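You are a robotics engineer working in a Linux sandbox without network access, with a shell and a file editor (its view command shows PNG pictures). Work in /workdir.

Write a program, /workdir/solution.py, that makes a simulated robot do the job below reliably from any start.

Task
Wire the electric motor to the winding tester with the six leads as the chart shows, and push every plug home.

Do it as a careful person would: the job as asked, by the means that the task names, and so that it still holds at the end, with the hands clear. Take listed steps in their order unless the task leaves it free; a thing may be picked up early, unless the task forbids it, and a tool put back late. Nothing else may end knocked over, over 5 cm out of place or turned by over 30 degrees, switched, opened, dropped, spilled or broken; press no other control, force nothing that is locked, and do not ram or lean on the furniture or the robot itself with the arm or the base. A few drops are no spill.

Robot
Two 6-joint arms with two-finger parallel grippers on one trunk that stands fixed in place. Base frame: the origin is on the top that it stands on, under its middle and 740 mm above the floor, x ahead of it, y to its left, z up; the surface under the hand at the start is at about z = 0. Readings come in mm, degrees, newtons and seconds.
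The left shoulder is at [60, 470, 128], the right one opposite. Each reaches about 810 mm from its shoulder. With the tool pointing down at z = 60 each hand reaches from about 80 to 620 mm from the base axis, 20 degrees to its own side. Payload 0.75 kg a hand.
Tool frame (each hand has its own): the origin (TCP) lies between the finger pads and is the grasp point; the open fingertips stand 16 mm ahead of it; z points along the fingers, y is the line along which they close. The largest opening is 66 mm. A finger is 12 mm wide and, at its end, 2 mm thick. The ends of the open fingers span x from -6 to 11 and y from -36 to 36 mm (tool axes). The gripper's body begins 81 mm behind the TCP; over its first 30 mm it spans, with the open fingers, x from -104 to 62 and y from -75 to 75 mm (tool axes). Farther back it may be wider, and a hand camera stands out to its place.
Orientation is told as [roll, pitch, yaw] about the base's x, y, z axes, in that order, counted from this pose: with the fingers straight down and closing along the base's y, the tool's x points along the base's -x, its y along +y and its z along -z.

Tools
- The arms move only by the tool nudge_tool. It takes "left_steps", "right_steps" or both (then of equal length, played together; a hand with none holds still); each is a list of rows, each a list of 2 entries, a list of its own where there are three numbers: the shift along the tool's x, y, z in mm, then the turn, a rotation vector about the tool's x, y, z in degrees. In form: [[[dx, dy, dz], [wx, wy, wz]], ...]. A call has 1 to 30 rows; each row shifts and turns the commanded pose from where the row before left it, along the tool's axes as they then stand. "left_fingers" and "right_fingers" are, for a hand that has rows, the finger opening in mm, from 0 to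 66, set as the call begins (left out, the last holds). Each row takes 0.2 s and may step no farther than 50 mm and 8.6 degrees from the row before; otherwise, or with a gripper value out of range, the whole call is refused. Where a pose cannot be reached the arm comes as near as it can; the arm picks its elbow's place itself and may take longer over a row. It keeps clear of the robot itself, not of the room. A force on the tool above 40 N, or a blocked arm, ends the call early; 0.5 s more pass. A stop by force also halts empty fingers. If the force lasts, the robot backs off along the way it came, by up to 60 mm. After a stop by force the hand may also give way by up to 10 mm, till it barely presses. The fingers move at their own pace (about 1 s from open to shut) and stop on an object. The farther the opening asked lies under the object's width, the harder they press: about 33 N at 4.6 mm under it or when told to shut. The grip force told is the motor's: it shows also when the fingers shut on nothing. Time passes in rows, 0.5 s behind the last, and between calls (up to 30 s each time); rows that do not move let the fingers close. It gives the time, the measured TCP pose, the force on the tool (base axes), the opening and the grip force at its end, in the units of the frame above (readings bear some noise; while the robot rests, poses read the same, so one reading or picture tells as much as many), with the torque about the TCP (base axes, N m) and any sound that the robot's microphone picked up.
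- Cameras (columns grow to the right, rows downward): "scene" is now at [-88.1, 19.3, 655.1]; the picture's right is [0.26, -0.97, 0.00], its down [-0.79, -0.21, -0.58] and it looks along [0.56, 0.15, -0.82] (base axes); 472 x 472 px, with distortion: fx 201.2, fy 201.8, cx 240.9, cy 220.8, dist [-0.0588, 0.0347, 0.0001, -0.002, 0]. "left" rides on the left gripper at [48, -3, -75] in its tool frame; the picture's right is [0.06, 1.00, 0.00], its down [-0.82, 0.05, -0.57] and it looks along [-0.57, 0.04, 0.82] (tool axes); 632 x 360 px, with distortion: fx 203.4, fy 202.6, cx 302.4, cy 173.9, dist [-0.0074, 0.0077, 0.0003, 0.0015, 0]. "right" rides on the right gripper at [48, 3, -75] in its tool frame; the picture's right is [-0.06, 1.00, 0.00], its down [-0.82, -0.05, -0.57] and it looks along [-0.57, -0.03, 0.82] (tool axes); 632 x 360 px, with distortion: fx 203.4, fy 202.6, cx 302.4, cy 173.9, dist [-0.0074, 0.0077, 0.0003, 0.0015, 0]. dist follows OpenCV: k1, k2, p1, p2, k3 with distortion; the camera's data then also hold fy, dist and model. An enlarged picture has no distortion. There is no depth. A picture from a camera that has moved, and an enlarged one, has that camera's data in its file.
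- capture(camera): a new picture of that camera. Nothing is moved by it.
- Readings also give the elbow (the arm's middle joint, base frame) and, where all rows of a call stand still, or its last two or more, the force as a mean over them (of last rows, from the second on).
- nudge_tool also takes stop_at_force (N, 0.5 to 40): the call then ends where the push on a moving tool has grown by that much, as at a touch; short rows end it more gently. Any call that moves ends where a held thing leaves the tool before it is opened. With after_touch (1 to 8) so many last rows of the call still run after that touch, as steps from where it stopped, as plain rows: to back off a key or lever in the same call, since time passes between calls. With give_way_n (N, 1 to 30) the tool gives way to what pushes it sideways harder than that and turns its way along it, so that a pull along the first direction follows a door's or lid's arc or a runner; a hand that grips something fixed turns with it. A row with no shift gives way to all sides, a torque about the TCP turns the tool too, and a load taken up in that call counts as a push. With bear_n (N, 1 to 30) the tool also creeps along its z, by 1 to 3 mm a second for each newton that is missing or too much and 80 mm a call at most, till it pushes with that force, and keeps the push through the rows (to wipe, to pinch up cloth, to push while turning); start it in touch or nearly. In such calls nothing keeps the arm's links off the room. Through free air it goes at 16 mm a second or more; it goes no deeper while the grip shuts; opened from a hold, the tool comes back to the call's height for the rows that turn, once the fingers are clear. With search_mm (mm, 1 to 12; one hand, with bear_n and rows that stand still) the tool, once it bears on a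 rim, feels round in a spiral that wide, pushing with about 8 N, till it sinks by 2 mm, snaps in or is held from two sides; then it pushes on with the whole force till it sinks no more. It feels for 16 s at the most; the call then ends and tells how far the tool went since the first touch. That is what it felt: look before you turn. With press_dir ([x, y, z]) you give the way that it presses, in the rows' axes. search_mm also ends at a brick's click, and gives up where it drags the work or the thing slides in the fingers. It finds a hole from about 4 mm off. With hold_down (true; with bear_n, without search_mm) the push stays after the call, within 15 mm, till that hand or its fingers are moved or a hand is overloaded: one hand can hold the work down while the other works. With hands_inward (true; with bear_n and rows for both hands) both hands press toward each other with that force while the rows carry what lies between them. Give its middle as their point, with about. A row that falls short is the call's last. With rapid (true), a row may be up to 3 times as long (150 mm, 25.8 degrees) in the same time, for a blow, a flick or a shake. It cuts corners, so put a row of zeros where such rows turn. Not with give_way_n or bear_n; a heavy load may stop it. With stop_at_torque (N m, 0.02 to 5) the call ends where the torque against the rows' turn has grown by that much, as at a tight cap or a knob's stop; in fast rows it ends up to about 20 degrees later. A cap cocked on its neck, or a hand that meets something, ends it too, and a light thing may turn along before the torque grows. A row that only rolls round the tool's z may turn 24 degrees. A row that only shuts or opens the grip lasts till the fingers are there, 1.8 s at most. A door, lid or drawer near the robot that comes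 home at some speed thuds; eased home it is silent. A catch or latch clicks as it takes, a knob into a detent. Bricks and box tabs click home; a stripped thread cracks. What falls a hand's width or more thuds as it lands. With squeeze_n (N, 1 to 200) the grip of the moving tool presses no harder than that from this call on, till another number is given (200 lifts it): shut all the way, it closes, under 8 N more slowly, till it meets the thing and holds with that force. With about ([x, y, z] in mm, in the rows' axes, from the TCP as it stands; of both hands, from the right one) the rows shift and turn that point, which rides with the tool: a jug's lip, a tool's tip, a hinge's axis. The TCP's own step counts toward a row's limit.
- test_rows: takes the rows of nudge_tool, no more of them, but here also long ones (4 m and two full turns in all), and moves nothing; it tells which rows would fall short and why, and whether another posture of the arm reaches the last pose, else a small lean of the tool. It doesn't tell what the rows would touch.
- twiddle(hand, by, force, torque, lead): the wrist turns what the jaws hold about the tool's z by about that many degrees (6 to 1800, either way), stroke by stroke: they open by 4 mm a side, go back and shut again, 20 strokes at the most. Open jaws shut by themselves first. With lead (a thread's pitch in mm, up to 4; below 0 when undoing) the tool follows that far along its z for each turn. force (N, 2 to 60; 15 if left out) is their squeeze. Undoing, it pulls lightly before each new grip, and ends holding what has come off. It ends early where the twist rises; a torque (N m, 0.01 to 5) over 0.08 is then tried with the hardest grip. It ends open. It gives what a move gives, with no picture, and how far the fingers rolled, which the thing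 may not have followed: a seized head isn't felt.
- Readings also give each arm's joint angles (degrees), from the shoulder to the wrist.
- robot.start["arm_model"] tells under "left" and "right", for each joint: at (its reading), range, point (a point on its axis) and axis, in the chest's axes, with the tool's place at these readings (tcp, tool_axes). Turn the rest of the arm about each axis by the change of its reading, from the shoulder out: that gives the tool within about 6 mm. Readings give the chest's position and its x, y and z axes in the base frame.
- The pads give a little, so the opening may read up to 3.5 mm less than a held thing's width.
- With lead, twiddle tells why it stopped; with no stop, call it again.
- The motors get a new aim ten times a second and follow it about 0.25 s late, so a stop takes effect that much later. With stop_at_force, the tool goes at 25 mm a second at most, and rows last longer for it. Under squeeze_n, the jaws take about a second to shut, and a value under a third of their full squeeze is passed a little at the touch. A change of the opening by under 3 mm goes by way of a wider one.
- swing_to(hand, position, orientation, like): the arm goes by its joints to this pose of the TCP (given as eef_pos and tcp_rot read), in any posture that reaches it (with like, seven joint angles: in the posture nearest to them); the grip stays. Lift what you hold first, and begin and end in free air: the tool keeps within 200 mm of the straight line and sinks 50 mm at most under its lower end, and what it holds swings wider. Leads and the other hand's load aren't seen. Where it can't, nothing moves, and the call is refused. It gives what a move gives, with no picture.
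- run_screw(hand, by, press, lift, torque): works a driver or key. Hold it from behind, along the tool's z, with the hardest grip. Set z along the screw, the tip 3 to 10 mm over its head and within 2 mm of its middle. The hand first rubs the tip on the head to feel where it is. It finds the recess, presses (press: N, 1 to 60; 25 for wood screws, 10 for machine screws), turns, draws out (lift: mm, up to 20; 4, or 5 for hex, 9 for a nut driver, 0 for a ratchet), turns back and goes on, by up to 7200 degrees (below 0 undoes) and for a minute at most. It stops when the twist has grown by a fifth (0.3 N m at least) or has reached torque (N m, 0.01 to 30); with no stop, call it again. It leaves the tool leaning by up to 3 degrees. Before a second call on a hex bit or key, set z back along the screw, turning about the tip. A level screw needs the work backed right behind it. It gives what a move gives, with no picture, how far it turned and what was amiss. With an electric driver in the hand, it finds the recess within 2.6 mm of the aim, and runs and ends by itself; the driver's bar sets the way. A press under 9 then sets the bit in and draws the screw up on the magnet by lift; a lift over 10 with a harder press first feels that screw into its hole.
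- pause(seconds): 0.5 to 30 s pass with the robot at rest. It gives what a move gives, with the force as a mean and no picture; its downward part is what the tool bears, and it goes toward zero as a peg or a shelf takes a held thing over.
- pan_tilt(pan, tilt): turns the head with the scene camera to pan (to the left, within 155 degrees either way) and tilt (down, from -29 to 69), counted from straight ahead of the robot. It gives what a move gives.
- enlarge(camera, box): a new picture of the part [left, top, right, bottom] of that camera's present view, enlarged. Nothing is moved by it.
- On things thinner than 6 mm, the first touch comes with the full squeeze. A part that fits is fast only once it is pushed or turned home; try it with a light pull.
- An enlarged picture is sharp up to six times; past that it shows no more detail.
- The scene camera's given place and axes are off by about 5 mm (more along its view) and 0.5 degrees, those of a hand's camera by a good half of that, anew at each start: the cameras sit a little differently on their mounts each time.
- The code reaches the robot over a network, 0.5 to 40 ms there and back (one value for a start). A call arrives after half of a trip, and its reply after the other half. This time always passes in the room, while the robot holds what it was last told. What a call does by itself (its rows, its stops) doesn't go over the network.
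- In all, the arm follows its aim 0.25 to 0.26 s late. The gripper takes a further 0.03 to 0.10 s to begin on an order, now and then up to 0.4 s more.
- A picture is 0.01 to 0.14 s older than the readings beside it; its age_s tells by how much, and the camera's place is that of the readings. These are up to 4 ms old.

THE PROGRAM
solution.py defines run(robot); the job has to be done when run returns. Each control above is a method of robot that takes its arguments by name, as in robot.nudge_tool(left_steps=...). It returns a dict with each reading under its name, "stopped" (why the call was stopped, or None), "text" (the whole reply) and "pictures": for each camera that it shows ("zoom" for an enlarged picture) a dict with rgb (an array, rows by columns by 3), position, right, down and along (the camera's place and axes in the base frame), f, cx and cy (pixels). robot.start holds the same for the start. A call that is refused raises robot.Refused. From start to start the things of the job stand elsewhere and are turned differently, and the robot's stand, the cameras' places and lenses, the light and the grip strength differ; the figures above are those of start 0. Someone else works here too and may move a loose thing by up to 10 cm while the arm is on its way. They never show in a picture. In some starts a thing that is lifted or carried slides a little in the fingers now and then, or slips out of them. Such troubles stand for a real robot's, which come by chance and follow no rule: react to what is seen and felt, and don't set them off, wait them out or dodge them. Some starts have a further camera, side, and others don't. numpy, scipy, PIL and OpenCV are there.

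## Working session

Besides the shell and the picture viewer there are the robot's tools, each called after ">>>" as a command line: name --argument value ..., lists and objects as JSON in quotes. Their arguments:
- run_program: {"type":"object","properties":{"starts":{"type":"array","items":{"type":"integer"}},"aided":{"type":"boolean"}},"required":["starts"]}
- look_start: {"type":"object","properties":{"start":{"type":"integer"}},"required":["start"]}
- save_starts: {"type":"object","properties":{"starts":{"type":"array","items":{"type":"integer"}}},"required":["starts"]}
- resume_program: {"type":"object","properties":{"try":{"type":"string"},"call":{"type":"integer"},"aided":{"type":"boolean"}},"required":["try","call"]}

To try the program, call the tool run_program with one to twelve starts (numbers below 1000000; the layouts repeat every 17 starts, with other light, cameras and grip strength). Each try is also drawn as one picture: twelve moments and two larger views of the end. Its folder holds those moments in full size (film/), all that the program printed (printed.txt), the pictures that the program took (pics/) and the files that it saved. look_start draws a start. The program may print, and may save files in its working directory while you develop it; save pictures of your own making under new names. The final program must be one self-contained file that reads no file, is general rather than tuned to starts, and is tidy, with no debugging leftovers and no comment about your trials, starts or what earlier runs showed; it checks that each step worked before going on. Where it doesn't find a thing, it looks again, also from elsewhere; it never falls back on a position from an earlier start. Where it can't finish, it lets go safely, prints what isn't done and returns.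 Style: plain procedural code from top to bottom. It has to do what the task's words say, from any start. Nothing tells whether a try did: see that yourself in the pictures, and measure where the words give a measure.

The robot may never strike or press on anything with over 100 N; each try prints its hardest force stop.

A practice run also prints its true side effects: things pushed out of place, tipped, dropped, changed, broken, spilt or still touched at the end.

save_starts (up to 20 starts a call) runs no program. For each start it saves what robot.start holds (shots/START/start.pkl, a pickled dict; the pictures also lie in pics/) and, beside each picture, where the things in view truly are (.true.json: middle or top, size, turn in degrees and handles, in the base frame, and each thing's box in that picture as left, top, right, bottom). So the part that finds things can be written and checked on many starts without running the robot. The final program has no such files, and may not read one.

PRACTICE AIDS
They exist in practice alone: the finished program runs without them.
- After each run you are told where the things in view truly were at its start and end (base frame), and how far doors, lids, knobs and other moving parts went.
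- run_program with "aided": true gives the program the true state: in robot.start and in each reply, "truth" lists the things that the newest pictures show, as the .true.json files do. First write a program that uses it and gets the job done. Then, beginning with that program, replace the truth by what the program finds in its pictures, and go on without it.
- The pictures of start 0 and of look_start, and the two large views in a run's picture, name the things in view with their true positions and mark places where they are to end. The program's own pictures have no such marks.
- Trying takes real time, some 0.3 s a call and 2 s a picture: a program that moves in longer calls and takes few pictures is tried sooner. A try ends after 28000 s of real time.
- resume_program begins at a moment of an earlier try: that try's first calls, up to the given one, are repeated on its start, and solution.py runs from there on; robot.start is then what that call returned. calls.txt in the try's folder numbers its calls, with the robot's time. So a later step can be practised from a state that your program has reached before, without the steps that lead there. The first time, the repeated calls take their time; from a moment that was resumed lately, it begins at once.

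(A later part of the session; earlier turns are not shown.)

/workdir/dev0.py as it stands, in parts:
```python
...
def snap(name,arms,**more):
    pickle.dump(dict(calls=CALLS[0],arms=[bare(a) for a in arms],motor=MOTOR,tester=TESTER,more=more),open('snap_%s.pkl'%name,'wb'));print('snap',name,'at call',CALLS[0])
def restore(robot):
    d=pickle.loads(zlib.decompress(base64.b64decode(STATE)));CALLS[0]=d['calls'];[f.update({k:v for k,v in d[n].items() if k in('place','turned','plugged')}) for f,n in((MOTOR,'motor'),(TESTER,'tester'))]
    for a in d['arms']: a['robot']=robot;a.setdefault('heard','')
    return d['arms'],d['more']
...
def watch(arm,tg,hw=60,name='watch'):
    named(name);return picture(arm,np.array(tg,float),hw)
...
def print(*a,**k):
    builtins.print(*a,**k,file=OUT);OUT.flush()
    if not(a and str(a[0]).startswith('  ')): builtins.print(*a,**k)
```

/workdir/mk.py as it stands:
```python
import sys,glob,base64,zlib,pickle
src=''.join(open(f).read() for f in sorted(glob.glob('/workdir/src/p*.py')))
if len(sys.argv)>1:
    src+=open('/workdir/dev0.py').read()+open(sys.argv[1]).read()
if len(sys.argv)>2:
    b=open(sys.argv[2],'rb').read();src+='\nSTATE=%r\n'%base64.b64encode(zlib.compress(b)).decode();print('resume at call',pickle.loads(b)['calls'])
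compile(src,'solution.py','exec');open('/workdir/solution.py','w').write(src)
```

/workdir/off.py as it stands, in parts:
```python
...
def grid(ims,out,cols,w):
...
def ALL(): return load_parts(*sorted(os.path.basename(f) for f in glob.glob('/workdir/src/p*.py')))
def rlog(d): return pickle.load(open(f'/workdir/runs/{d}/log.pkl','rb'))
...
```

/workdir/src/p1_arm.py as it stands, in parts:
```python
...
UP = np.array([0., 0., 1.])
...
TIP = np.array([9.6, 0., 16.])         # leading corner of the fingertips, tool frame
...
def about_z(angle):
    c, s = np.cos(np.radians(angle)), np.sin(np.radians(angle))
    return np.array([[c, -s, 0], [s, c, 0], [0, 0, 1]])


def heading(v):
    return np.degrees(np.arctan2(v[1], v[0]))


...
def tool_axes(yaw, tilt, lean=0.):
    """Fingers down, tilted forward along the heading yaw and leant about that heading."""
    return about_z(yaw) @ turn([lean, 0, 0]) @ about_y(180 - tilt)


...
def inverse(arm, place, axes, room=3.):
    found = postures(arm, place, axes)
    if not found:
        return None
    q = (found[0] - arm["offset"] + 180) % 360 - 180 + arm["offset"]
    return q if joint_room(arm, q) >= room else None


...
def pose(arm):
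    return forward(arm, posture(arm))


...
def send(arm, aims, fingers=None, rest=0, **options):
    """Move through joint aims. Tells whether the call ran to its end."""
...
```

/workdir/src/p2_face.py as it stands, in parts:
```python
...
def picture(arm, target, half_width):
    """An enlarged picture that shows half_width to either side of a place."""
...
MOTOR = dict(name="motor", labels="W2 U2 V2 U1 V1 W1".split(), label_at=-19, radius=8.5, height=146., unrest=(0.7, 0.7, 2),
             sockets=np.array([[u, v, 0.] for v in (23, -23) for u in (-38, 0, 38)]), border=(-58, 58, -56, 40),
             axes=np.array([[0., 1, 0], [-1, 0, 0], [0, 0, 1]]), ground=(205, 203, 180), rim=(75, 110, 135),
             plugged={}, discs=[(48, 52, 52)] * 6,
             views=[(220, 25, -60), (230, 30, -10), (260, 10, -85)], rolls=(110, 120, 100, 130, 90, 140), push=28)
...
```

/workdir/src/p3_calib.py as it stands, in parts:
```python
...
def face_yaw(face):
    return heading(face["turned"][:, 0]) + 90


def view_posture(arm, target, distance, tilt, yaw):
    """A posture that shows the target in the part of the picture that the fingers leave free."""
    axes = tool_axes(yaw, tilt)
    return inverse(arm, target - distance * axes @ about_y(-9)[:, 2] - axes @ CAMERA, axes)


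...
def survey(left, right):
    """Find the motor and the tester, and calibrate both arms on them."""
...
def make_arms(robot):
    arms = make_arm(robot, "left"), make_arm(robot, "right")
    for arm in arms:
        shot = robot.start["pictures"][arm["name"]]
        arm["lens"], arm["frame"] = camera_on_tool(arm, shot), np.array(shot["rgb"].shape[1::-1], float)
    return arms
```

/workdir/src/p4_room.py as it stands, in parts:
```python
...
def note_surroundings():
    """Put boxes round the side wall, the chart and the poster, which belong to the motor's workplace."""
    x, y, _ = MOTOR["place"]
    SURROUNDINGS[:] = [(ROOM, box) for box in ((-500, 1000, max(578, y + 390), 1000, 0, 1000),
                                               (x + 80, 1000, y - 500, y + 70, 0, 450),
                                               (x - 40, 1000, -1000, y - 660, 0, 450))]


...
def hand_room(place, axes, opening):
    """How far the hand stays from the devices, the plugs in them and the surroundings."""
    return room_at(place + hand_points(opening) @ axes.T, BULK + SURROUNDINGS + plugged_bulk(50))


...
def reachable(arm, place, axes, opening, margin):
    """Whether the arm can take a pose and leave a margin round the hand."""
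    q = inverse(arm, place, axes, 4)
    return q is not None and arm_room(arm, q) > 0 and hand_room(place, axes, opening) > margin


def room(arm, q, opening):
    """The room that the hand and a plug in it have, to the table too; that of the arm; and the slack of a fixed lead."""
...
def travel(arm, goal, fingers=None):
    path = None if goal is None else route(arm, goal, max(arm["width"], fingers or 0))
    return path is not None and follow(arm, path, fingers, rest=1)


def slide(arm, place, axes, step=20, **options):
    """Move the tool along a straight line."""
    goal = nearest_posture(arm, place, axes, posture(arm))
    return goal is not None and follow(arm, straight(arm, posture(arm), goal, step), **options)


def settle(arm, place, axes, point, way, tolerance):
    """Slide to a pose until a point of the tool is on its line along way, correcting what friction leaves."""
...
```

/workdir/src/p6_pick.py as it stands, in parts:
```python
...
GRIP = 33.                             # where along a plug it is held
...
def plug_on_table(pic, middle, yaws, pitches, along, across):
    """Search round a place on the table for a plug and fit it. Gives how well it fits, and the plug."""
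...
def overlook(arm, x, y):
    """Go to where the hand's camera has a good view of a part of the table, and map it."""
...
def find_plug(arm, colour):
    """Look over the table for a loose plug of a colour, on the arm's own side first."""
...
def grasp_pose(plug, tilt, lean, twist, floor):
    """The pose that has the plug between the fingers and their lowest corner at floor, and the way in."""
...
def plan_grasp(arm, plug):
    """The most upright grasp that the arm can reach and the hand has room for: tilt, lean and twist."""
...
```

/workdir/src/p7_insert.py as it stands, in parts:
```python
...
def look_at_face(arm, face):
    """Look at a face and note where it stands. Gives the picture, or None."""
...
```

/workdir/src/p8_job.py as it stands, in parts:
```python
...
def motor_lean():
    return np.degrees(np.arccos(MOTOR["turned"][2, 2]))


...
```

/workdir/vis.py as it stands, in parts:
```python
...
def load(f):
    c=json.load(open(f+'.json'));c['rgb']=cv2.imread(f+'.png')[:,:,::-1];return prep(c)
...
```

View /workdir/v/a.png

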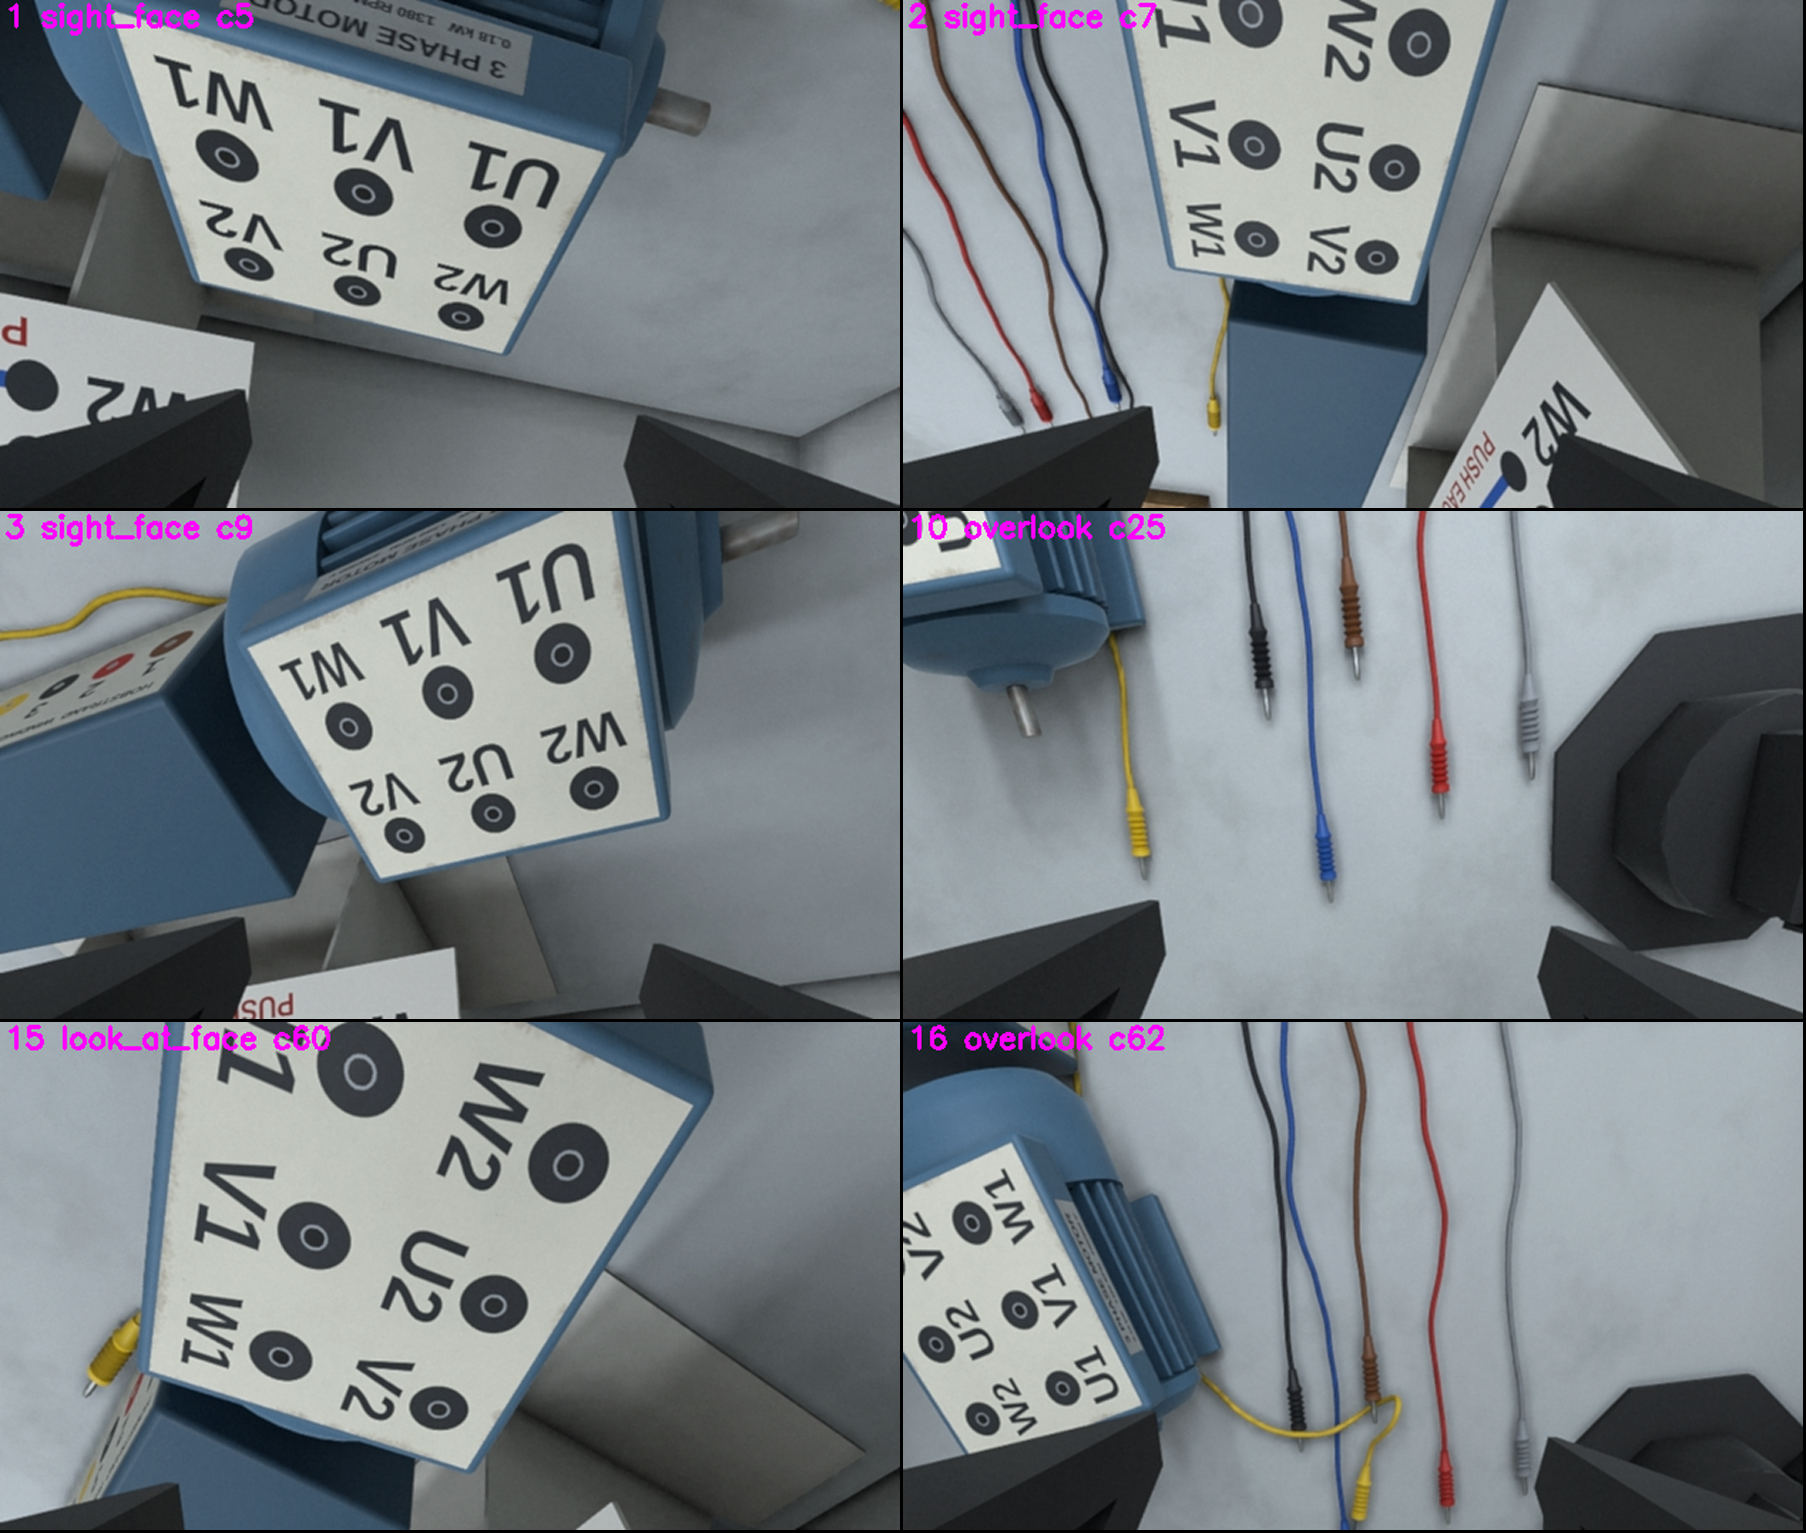

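```bash
cd /workdir && cat > e17.py <<'E'
def tail_of(plug): return plug[0]-(57+GRIP)*plug[1]*[1,1,0],-plug[1]*[1,1,0]
def take_tail(arm,plug):
    grasp=plan_grasp(arm,tail_of(plug));print('   grasp',grasp)
    if grasp is None: return False
    place,axes,inward=grasp_pose(tail_of(plug),*grasp,-1.5)
    if not travel(arm,inverse(arm,place-45*inward,axes),17): return False
    middle=(plug[0]-31*plug[1])*[1,1,0]+6*UP
    share,p2=plug_on_table(picture(arm,middle,55),middle,heading(plug[1])+np.array([0,-4,4]),(0,-6,6,12,18),8,8)
    if share>0.6: plug=p2
    place,axes,inward=grasp_pose(tail_of(plug),*grasp,-1.5)
    settle(arm,place-14*inward,axes,TIP,inward,0.8);slide(arm,place,axes,5,free=False)
    send(arm,[],0,rest=4);print('   closed',arm['width'])
    return slide(arm,place-20*inward,axes,15,rest=1)
def experiment(robot):
    L,R=make_arms(robot)
    survey(L,R);snap('survey',(L,R))
    p0,y0=MOTOR['place'].copy(),face_yaw(MOTOR)
    print('lean %.2f'%motor_lean(),MOTOR['place'],y0)
    plug=find_plug(L,'yellow')
    if plug is None or not take_tail(L,plug): return print('no pick')
    snap('held',(L,R),plug=plug)
    M=about_z(y0)@MOTOR['axes'];foot=(p0+M@[-45,-65,0])*[1,1,0];u=M[:,0]
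    tail=plug[0]-57*plug[1];ln=np.linalg.norm((tail-foot)[:2]);out=[];h0=heading(tail-foot);print('len',round(ln),round(h0),L['width'])
    PHI=225+y0
    def at(c,r,phi,z=22):
        A=tool_axes(phi-180,22);return c+r*about_z(phi)[:,0]+z*UP-A@[5,0,9],A
    path=[at(foot,ln-25,phi) for phi in np.linspace(h0+15,PHI,6)]
    for i,(p,A) in enumerate(path):
        if not reachable(L,p,A,6,3): print('unreach',i,hand_room(p,A,6),inverse(L,p,A))
        slide(L,p,A,free=False);print('   arc',L['force'],L['width'])
    watch(L,foot+45*u,130)
    for k,s in enumerate(range(-10,170,12)):
        p,A=at(foot+np.clip(s,0,90)*u,ln+s,PHI)
        if not reachable(L,p,A,6,3): print('unreach s',s);break
        if not slide(L,p,A,rest=2,free=False): print('stopped',s);break
        out.append(round(float(-L['force']@about_z(PHI)[:,0])));print('   pull',s,L['force'],L['width'],pose(L)[0]-p)
        if k%3==2: watch(L,foot+45*u,130)
        if L['width']<2 or out[-1]>28: break
    print('pull',out,L['width'])
    p,A=pose(L);slide(L,p+60*UP,A)
    p,A=at(foot+[-70,0,0],ln,90,90);travel(L,inverse(L,p,A));slide(L,p-80*UP,A)
    send(L,[],20,rest=3);slide(L,p,A)
    look_at_face(L,MOTOR);print('lean %.2f'%motor_lean(),MOTOR['place']-p0,round(face_yaw(MOTOR)-y0,1))
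    overlook(L,290,250)
E
python mk.py e17.py
```

```text
(no output)
```

>>> run_program --starts '[0,2,10,15]'

```text
start 0: the program ran to its end; ended at 100 s after 69 calls; force stops 0; side effects: none; picture: runs/022_start0/film.png
truly, at the start (base frame, mm): grey lead middle [173.0, 109.0, 2.0]; grey plug middle [213.0, 387.0, 6.0], turned 171.0 degrees; grey plug middle [134.0, -169.0, 6.0], turned 170.0 degrees; red lead middle [219.0, 118.0, 2.0]; red plug middle [248.0, 397.0, 6.0], turned 173.0 degrees; red plug middle [190.0, -162.0, 6.0], turned 173.0 degrees; brown lead middle [284.0, 126.0, 2.0]; brown plug middle [293.0, 407.0, 6.0], turned 177.0 degrees; brown plug middle [277.0, -155.0, 6.0], turned 177.0 degrees; blue lead middle [324.0, 240.0, 2.0]; blue plug middle [337.0, 521.0, 6.0], turned 177.0 degrees; blue plug middle [314.0, -41.0, 6.0], turned 177.0 degrees; black lead middle [393.0, 23.0, 2.0]; black plug middle [358.0, 302.0, 6.0], turned -174.0 degrees; black plug middle [428.0, -256.0, 6.0], turned -174.0 degrees; yellow lead middle [438.0, 172.0, 3.0]
truly, at the end (base frame, mm): grey lead middle [173.0, 109.0, 2.0]; grey plug middle [213.0, 387.0, 6.0], turned 171.0 degrees; grey plug middle [134.0, -169.0, 6.0], turned 170.0 degrees; red lead middle [219.0, 118.0, 2.0]; red plug middle [248.0, 397.0, 6.0], turned 173.0 degrees; red plug middle [190.0, -162.0, 6.0], turned 173.0 degrees; brown lead middle [284.0, 126.0, 2.0]; brown plug middle [293.0, 407.0, 6.0], turned 177.0 degrees; brown plug middle [277.0, -155.0, 6.0], turned 177.0 degrees; blue lead middle [322.0, 240.0, 2.0]; blue plug middle [337.0, 521.0, 6.0], turned 176.0 degrees; blue plug middle [314.0, -41.0, 6.0], turned 176.0 degrees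; black lead middle [395.0, 24.0, 2.0]; black plug middle [360.0, 303.0, 6.0], turned -173.0 degrees; black plug middle [427.0, -255.0, 6.0], turned -175.0 degrees; yellow lead middle [385.0, 247.0, 13.0]
snap survey at call 21
lean 2.08 [511.26 267.89 147.09] -2.9792092165303075
snap held at call 33
len 111 77 5.5
pull [1, 2, 1, 3, 5, 5, 5, 8, 12, 13, 16, 2, 3, 2, 3] 5.5
lean 0.17 [-3.89 -0.48 -2.07] 0.3

start 2: the program ran to its end; ended at 97 s after 65 calls; force stops 0; side effects: none; picture: runs/022_start2/film.png
truly, at the start (base frame, mm): grey lead middle [193.0, 131.0, 2.0]; grey plug middle [179.0, 412.0, 6.0], turned -178.0 degrees; grey plug middle [208.0, -149.0, 6.0], turned -178.0 degrees; red lead middle [239.0, 149.0, 2.0]; red plug middle [239.0, 430.0, 6.0], turned 179.0 degrees; red plug middle [240.0, -132.0, 6.0], turned 179.0 degrees; brown lead middle [284.0, 59.0, 2.0]; brown plug middle [286.0, 340.0, 6.0], turned 178.0 degrees; brown plug middle [283.0, -222.0, 6.0], turned 178.0 degrees; blue lead middle [317.0, 197.0, 2.0]; blue plug middle [322.0, 478.0, 6.0], turned 178.0 degrees; blue plug middle [314.0, -84.0, 6.0], turned 178.0 degrees; black lead middle [331.0, 75.0, 2.0]; black plug middle [344.0, 356.0, 6.0], turned 176.0 degrees; black plug middle [318.0, -206.0, 6.0], turned 176.0 degrees; yellow lead middle [433.0, 171.0, 3.0]
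truly, at the end (base frame, mm): grey lead middle [193.0, 131.0, 2.0]; grey plug middle [179.0, 412.0, 6.0], turned -178.0 degrees; grey plug middle [208.0, -149.0, 6.0], turned -178.0 degrees; red lead middle [239.0, 149.0, 2.0]; red plug middle [239.0, 430.0, 6.0], turned 179.0 degrees; red plug middle [240.0, -132.0, 6.0], turned 179.0 degrees; brown lead middle [284.0, 59.0, 2.0]; brown plug middle [286.0, 340.0, 6.0], turned 178.0 degrees; brown plug middle [283.0, -222.0, 6.0], turned 178.0 degrees; blue lead middle [315.0, 197.0, 2.0]; blue plug middle [320.0, 478.0, 6.0], turned 163.0 degrees; blue plug middle [314.0, -84.0, 6.0], turned 177.0 degrees; black lead middle [331.0, 75.0, 2.0]; black plug middle [344.0, 356.0, 6.0], turned 176.0 degrees; black plug middle [318.0, -206.0, 6.0], turned 176.0 degrees; yellow lead middle [399.0, 225.0, 14.0]
snap survey at call 17
lean 2.04 [471.02 240.88 147.62] -0.6458766851757218
snap held at call 29
len 117 71 5.9
pull [7, 11, 11, 11, 22, 21, 20, 20, 22, 22, 23, 23, 20, 21, 23] 5.9
lean 1.63 [-12.09   6.31  -0.21] 9.3

start 10: the program ran to its end; ended at 107 s after 68 calls; force stops 0; side effects: none; picture: runs/022_start10/film.png
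truly, at the start (base frame, mm): grey lead middle [210.0, 33.0, 2.0]; grey plug middle [198.0, 314.0, 6.0], turned -178.0 degrees; grey plug middle [223.0, -248.0, 6.0], turned -178.0 degrees; red lead middle [176.0, -2.0, 3.0]; red plug middle [246.0, 268.0, 6.0], turned 170.0 degrees; red plug middle [149.0, -277.0, 6.0], turned -178.0 degrees; brown lead middle [270.0, 8.0, 2.0]; brown plug middle [285.0, 289.0, 6.0], turned 176.0 degrees; brown plug middle [257.0, -272.0, 6.0], turned 176.0 degrees; blue lead middle [311.0, 76.0, 2.0]; blue plug middle [319.0, 356.0, 6.0], turned 179.0 degrees; blue plug middle [291.0, -204.0, 6.0], turned 173.0 degrees; black lead middle [334.0, -34.0, 2.0]; black plug middle [336.0, 245.0, 6.0], turned -174.0 degrees; black plug middle [315.0, -313.0, 6.0], turned 176.0 degrees; yellow lead middle [464.0, 143.0, 2.0]
truly, at the end (base frame, mm): grey lead middle [210.0, 33.0, 2.0]; grey plug middle [198.0, 314.0, 6.0], turned -178.0 degrees; grey plug middle [223.0, -248.0, 6.0], turned -178.0 degrees; red lead middle [176.0, -2.0, 3.0]; red plug middle [246.0, 268.0, 6.0], turned 170.0 degrees; red plug middle [149.0, -277.0, 6.0], turned -178.0 degrees; brown lead middle [270.0, 8.0, 2.0]; brown plug middle [285.0, 289.0, 6.0], turned 176.0 degrees; brown plug middle [257.0, -272.0, 6.0], turned 176.0 degrees; blue lead middle [311.0, 76.0, 2.0]; blue plug middle [319.0, 356.0, 6.0], turned 180.0 degrees; blue plug middle [291.0, -204.0, 6.0], turned 173.0 degrees; black lead middle [366.0, -38.0, 2.0]; black plug middle [337.0, 232.0, 6.0], turned -167.0 degrees; black plug middle [314.0, -308.0, 6.0], turned 167.0 degrees; yellow lead middle [385.0, 219.0, 5.0]
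snap survey at call 23
lean 1.88 [515.76 173.25 147.17] -3.337241033531882
snap held at call 35
len 179 72 5.5
unreach s 134
pull [9, 10, 10, 6, 10, 17, 10, 11, 11, 12, 8, 12] 5.5
lean 1.42 [-13.82  31.24  -0.66] -17.6

start 15: the program ran to its end; ended at 104 s after 69 calls; force stops 0; side effects: none; picture: runs/022_start15/film.png
truly, at the start (base frame, mm): grey lead middle [111.0, -11.0, 2.0]; grey plug middle [149.0, 268.0, 6.0], turned 171.0 degrees; grey plug middle [72.0, -289.0, 6.0], turned 171.0 degrees; red lead middle [199.0, 97.0, 2.0]; red plug middle [197.0, 378.0, 6.0], turned 179.0 degrees; red plug middle [201.0, -184.0, 6.0], turned 179.0 degrees; brown lead middle [238.0, 62.0, 2.0]; brown plug middle [239.0, 343.0, 6.0], turned 179.0 degrees; brown plug middle [239.0, -219.0, 6.0], turned 179.0 degrees; blue lead middle [267.0, 125.0, 2.0]; blue plug middle [267.0, 406.0, 6.0], turned 179.0 degrees; blue plug middle [269.0, -156.0, 6.0], turned 179.0 degrees; black lead middle [297.0, 28.0, 2.0]; black plug middle [297.0, 309.0, 6.0], turned 179.0 degrees; black plug middle [298.0, -253.0, 6.0], turned 179.0 degrees; yellow lead middle [366.0, 91.0, 2.0]
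truly, at the end (base frame, mm): grey lead middle [111.0, -11.0, 2.0]; grey plug middle [149.0, 268.0, 6.0], turned 171.0 degrees; grey plug middle [72.0, -289.0, 6.0], turned 171.0 degrees; red lead middle [199.0, 97.0, 2.0]; red plug middle [197.0, 378.0, 6.0], turned 179.0 degrees; red plug middle [201.0, -184.0, 6.0], turned 179.0 degrees; brown lead middle [238.0, 62.0, 2.0]; brown plug middle [239.0, 343.0, 6.0], turned 179.0 degrees; brown plug middle [239.0, -219.0, 6.0], turned 179.0 degrees; blue lead middle [267.0, 125.0, 2.0]; blue plug middle [267.0, 406.0, 6.0], turned 179.0 degrees; blue plug middle [269.0, -156.0, 6.0], turned 179.0 degrees; black lead middle [297.0, 28.0, 2.0]; black plug middle [297.0, 309.0, 6.0], turned 179.0 degrees; black plug middle [298.0, -253.0, 6.0], turned 179.0 degrees; yellow lead middle [310.0, 135.0, 5.0]
snap survey at call 23
lean 2.20 [432.89 203.89 147.12] 3.14760821002767
snap held at call 33
len 102 78 5.9
pull [2, 3, 3, 4, 7, 7, 9, 11, 14, 17, 20, 4, 6, 6, 7] 5.9
lean 0.26 [-4.38 -0.65 -1.87] 0.1
```

```bash
cd /workdir; cat > wv.py <<'E'
# wv.py cols w name RUN... : all pictures of a name
from off import *
import numpy as np, cv2
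cols,w=int(sys.argv[1]),int(sys.argv[2]);names=sys.argv[3].split(',');ims=[]
for run in sys.argv[4:]:
    P=[e for e in rlog(run) if e['tag']=='pic']
    for k,e in enumerate(P):
        if e['name'] in names or ('last' in names and k==len(P)-1):
            im=e['pic']['image'];im=np.clip(im*(220/np.percentile(im,97)),0,255).astype(np.uint8)
            cv2.putText(im,'%s %d c%d'%(run,k,e['call']),(3,18),0,.7,(255,0,255),2);ims.append(im)
grid(ims,'a',cols,w)
E
python wv.py 4 480 watch,last 022_start2 022_start10
```

```text
(no output)
```

View /workdir/v/a.png

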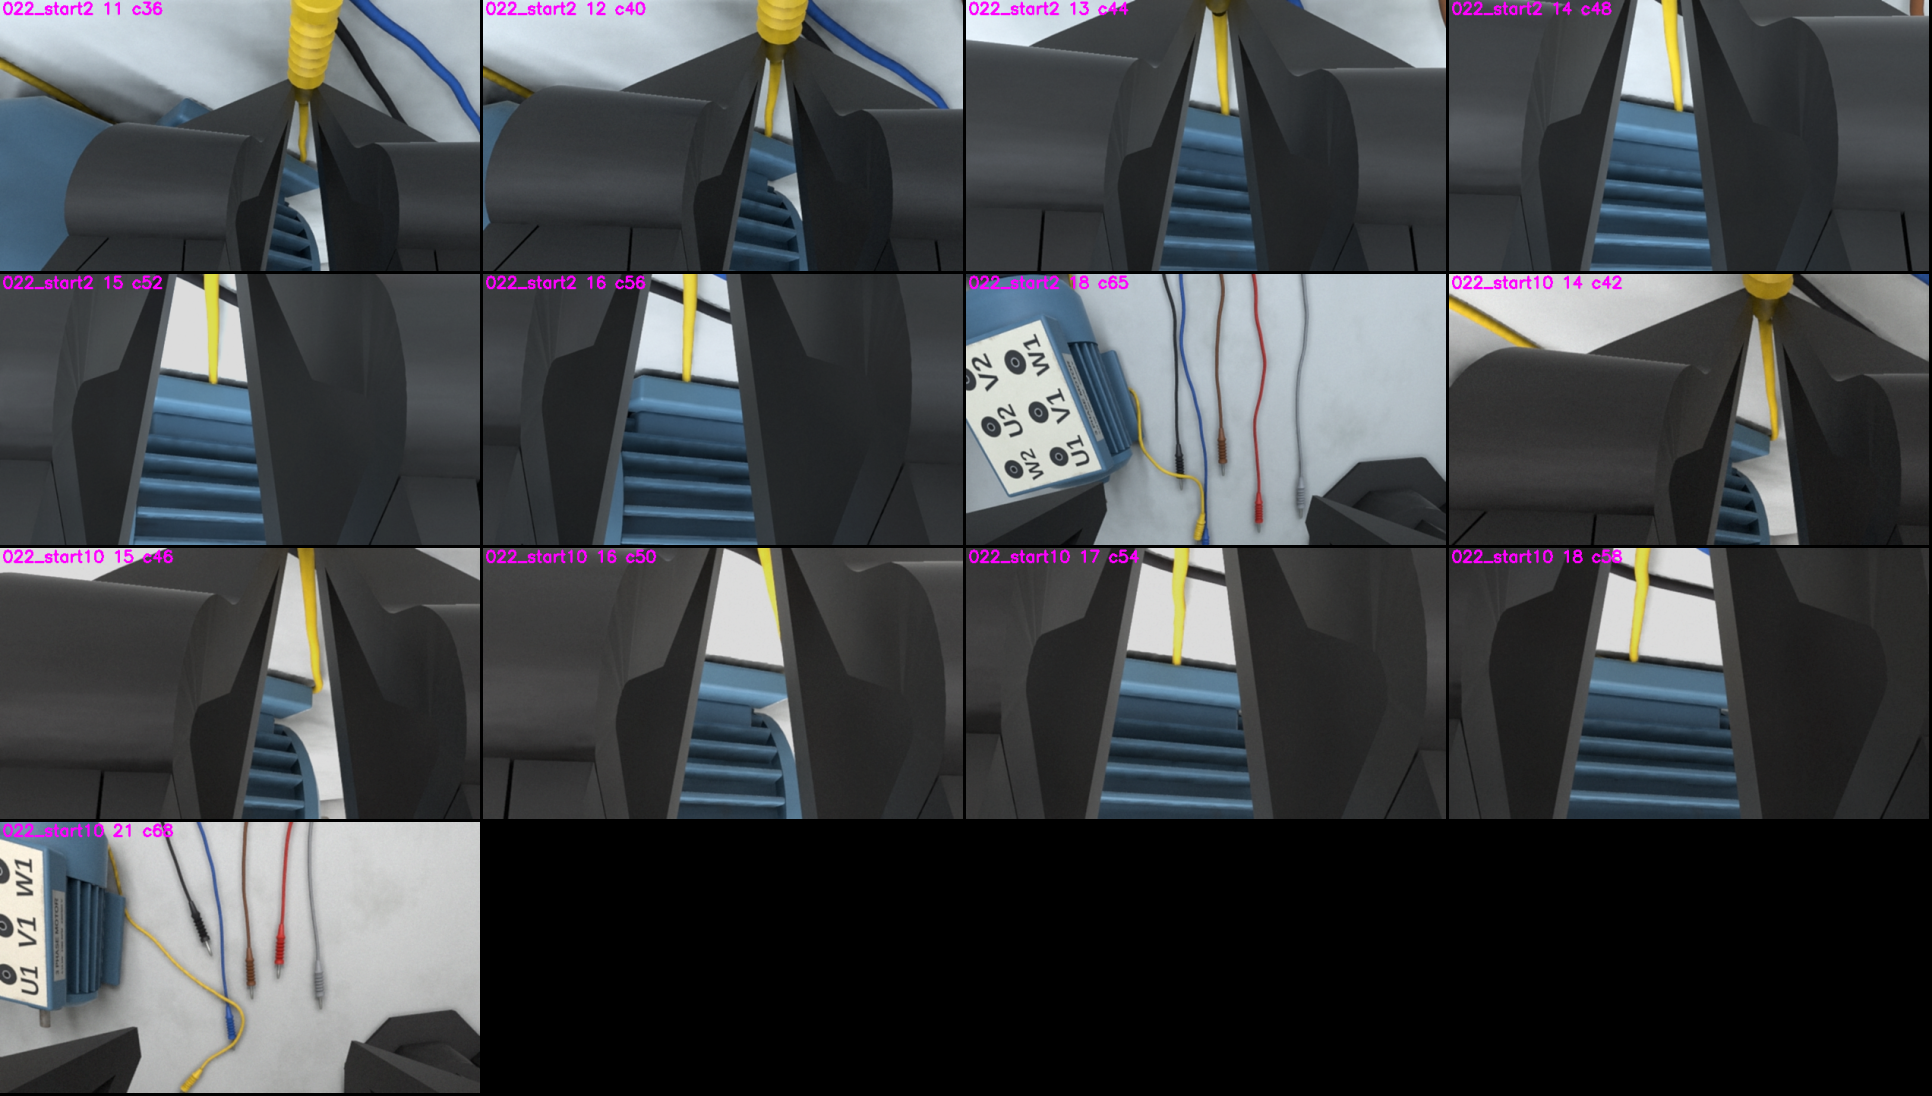

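```bash
cd /workdir && cat > e18.py <<'E'
def experiment(robot):
    (L,R),_=restore(robot);note_surroundings()
    t=MOTOR['place']*[1,1,0]+[20,45,5]
    for d,tilt,yaw in((230,58,-90),(230,60,-65),(200,58,-20),(260,62,5),(260,62,30)):
        q=view_posture(L,t,d,tilt,yaw)
        print(q is not None and room(L,q,66))
        if travel(L,q,66): watch(L,t,100)
E
python mk.py e18.py runs/022_start10/snap_survey.pkl
```

```text
resume at call 23
```

>>> resume_program --try "runs/022_start10" --call 23

```text
start 10: the program ran to its end; ended at 59 s after 9 calls; force stops 0; side effects: none; picture: runs/023_start10/film.png
truly, at the start (base frame, mm): grey lead middle [210.0, 33.0, 2.0]; grey plug middle [198.0, 314.0, 6.0], turned -178.0 degrees; grey plug middle [223.0, -248.0, 6.0], turned -178.0 degrees; red lead middle [176.0, -2.0, 3.0]; red plug middle [246.0, 268.0, 6.0], turned 170.0 degrees; red plug middle [149.0, -277.0, 6.0], turned -178.0 degrees; brown lead middle [270.0, 8.0, 2.0]; brown plug middle [285.0, 289.0, 6.0], turned 176.0 degrees; brown plug middle [257.0, -272.0, 6.0], turned 176.0 degrees; blue lead middle [311.0, 76.0, 2.0]; blue plug middle [319.0, 356.0, 6.0], turned 179.0 degrees; blue plug middle [291.0, -204.0, 6.0], turned 173.0 degrees; black lead middle [334.0, -34.0, 2.0]; black plug middle [336.0, 245.0, 6.0], turned -174.0 degrees; black plug middle [315.0, -313.0, 6.0], turned 176.0 degrees; yellow lead middle [464.0, 143.0, 2.0]
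truly, at the end (base frame, mm): grey lead middle [210.0, 33.0, 2.0]; grey plug middle [198.0, 314.0, 6.0], turned -178.0 degrees; grey plug middle [223.0, -248.0, 6.0], turned -178.0 degrees; red lead middle [176.0, -2.0, 3.0]; red plug middle [246.0, 268.0, 6.0], turned 170.0 degrees; red plug middle [149.0, -277.0, 6.0], turned -178.0 degrees; brown lead middle [270.0, 8.0, 2.0]; brown plug middle [285.0, 289.0, 6.0], turned 176.0 degrees; brown plug middle [257.0, -272.0, 6.0], turned 176.0 degrees; blue lead middle [311.0, 76.0, 2.0]; blue plug middle [319.0, 356.0, 6.0], turned 179.0 degrees; blue plug middle [291.0, -204.0, 6.0], turned 173.0 degrees; black lead middle [334.0, -34.0, 2.0]; black plug middle [336.0, 245.0, 6.0], turned -174.0 degrees; black plug middle [315.0, -313.0, 6.0], turned 176.0 degrees; yellow lead middle [464.0, 143.0, 2.0]
[34.6  25.46   inf]
[44.7  45.63   inf]
[-4.2  65.87   inf]
[45.05 98.11   inf]
[  8.9  167.25    inf]
```

```bash
cd /workdir && python wv.py 2 900 watch 023_start10
```

```text
(no output)
```

View /workdir/v/a.png

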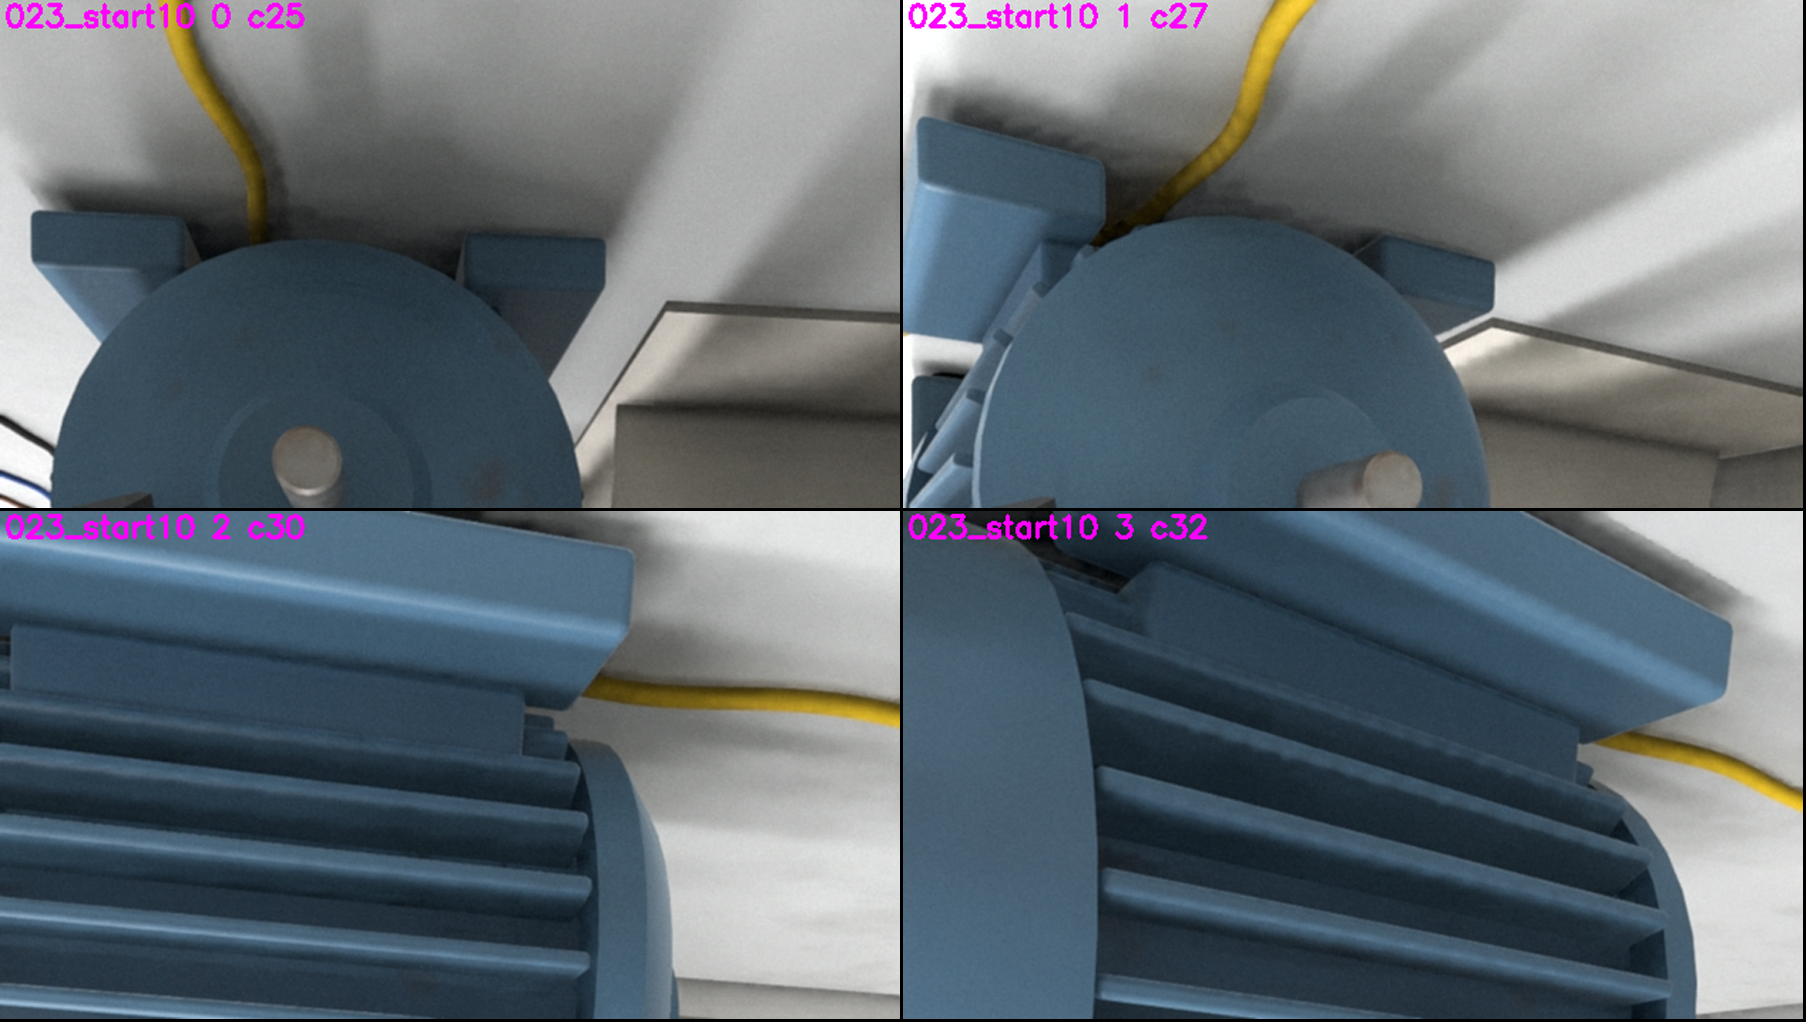

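```bash
cd /workdir; cat t27.py | head -30
```

```text
from off import *
G=ALL();globals().update(G);G['print']=lambda *a,**k:0
np.set_printoptions(precision=0,suppress=True,linewidth=220)
C=pickle.load(open('cal.pkl','rb'))
class R: pass
for s in range(16):
    r=R();r.start=pickle.load(open(f'shots/{s}/start.pkl','rb'));L,Rr=make_arms(r)
    for f,n in((MOTOR,'motor'),(TESTER,'tester')): f['place'],f['turned']=C[s][n][:2];f['plugged']={}
    G['SURROUNDINGS'][:]=[(ROOM, (-500, 1000, 578, 1000, 0, 1000))]
    def rm(a,q): return 'xx' if q is None else '%d/%d'%tuple(room(a,q,66)[:2])
    o=[s,'start',rm(L,posture(L)),'survey']+[rm(L,view_posture(L,np.r_[t[:2],h],*v)) for t,h,v in (((470,180),146,(400,25,-45)),(MOTOR['place'],146,(230,45,5)),(MOTOR['place'],146,(240,25,-85)),(MOTOR['place'],146,(240,20,-25)),(TESTER['place'],43,(380,35,-35)))]
    note_surroundings()
    o+=['park',rm(L,inverse(L,np.array([270.,420,320]),tool_axes(-20,0))),rm(Rr,inverse(Rr,np.array([270.,-420,320]),tool_axes(20,0)))]
    o+=['look']+[rm(a,view_posture(a,f['place'],d,t,face_yaw(f)+y)) for a,f in((L,MOTOR),(Rr,TESTER)) for d,t,y in f['views']]
    print(*o)
    if s in(0,5,15):
        for a in(L,Rr):
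            for x,y in SEARCH[a['name']]: print('    ',a['name'],x,y,*[rm(a,view_posture(a,np.array([x,y,6.]),d,-8,yaw)) for d,yaw in product((440, 380, 320), a["side"] * np.array([80, 50, 0, -80]))])
    w=about_y(TILT)@[-1,0,0];o=[]
    for a,f,order in((Rr,TESTER,range(6)),(L,MOTOR,(2,5,1,4,0,3))):
        a['plug']=np.array([6.5,0,10.])+GRIP*w,w
        for i in order:
            A=plan_push(a,f,i);o.append('xx' if A is None else '%d'%heading(A[:,2]));f['plugged'][i]='x'
    print('       push',*o)
```

```bash
cd /workdir && cat > t28.py <<'E'
from off import *
G=ALL();globals().update(G)
np.set_printoptions(precision=0,suppress=True,linewidth=220)
C=pickle.load(open('cal.pkl','rb'))
for s in range(16):
    th={}
    for f in glob.glob(f'shots/{s}/pics/*.true.json'):
        for t in json.load(open(f))['things']:
            if t['name'].endswith('lead'): th[t['name'].split()[0]]=t
    tp,ta=C[s]['tester'][:2];mp,ma=C[s]['motor'][:2]
    o=[s,'lean %.1f'%np.degrees(np.arccos(ma[2,2])),'M',mp[:2],'%d'%(heading(ma[:,0])+90),'T',tp[:2],'%d'%(heading(ta[:,0])+90)]
    for c in('yellow','black'):
        if c not in th: continue
        cs=np.array(th[c]['corners']);r=cs[cs[:,1].argmin()];l=cs[cs[:,1].argmax()]
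        o+=['|',c,'R(u,d)',((r-tp)@ta)[[0,2]],'L(u,v)',((l-mp)@ma)[:2]]
    print(*o)
E
python t28.py
```

```text
0 lean 1.8 M [516. 267.] -2 T [424.  13.] -2 | yellow R(u,d) [92. 21.] L(u,v) [-152.  -40.] | black R(u,d) [240. -13.] L(u,v) [   2. -150.]
1 lean 0.1 M [508. 166.] 0 T [447. -89.] -5 | yellow R(u,d) [112. 111.] L(u,v) [-148. -161.] | black R(u,d) [195.  28.] L(u,v) [ -58. -106.]
2 lean 2.2 M [492. 260.] 0 T [437.  17.] -2 | yellow R(u,d) [95. 31.] L(u,v) [-153.  -46.] | black R(u,d) [198. 110.] L(u,v) [ -64. -149.]
3 lean 0.3 M [515. 140.] 0 T [ 450. -109.] -1 | yellow R(u,d) [204.  23.] L(u,v) [ -53. -120.] | black R(u,d) [183.  89.] L(u,v) [ -76. -162.]
4 lean 0.1 M [477. 157.] 4 T [426. -97.] -1 | yellow R(u,d) [109.  26.] L(u,v) [-147.  -64.] | black R(u,d) [130.  75.] L(u,v) [-132. -110.]
5 lean 1.4 M [514. 167.] -8 T [417. -76.] -2 | yellow R(u,d) [100.  23.] L(u,v) [-147.  -80.] | black R(u,d) [186.  77.] L(u,v) [ -54. -179.]
6 lean 0.2 M [451. 170.] 0 T [377. -71.] 0 | yellow R(u,d) [196.  78.] L(u,v) [ -64. -114.] | black R(u,d) [194. 114.] L(u,v) [ -66. -163.]
7 lean 0.2 M [499. 147.] 2 T [ 439. -107.] -7 | yellow R(u,d) [58. 46.] L(u,v) [-203. -128.] | black R(u,d) [97. 75.] L(u,v) [-161.  -67.]
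8 lean 1.4 M [515. 159.] -6 T [ 450. -102.] 2 | yellow R(u,d) [97. 33.] L(u,v) [-133.  -85.] | black R(u,d) [98. 98.] L(u,v) [-122. -175.]
9 lean 1.6 M [494. 189.] 1 T [431. -50.] 0 | yellow R(u,d) [67. 32.] L(u,v) [-197.  -66.] | black R(u,d) [150.   1.] L(u,v) [-106. -129.]
10 lean 1.9 M [516. 172.] -3 T [453. -84.] 3 | yellow R(u,d) [18. 39.] L(u,v) [-216.  -15.] | black R(u,d) [191. 150.] L(u,v) [ -33. -174.]
11 lean 0.4 M [487. 164.] 0 T [430. -97.] 0 | yellow R(u,d) [55. 59.] L(u,v) [-187. -129.] | black R(u,d) [163. 112.] L(u,v) [ -80. -155.]
12 lean 0.4 M [504. 152.] 2 T [454. -96.] -5 | yellow R(u,d) [102.  50.] L(u,v) [-162.  -83.] | black R(u,d) [190.  57.] L(u,v) [ -77. -144.]
13 lean 1.8 M [521. 218.] 0 T [444. -27.] -9 | yellow R(u,d) [39. 39.] L(u,v) [-219.  -29.] | black R(u,d) [235.  80.] L(u,v) [ -34. -116.]
14 lean 0.3 M [504. 165.] -2 T [452. -92.] 2 | yellow R(u,d) [60. 70.] L(u,v) [-163. -111.] | black R(u,d) [207. 215.] L(u,v) [ -10. -175.]
15 lean 2.1 M [433. 203.] 3 T [389. -56.] -3 | yellow R(u,d) [108.  38.] L(u,v) [-141.  -32.] | black R(u,d) [173.  80.] L(u,v) [ -85. -126.]
```

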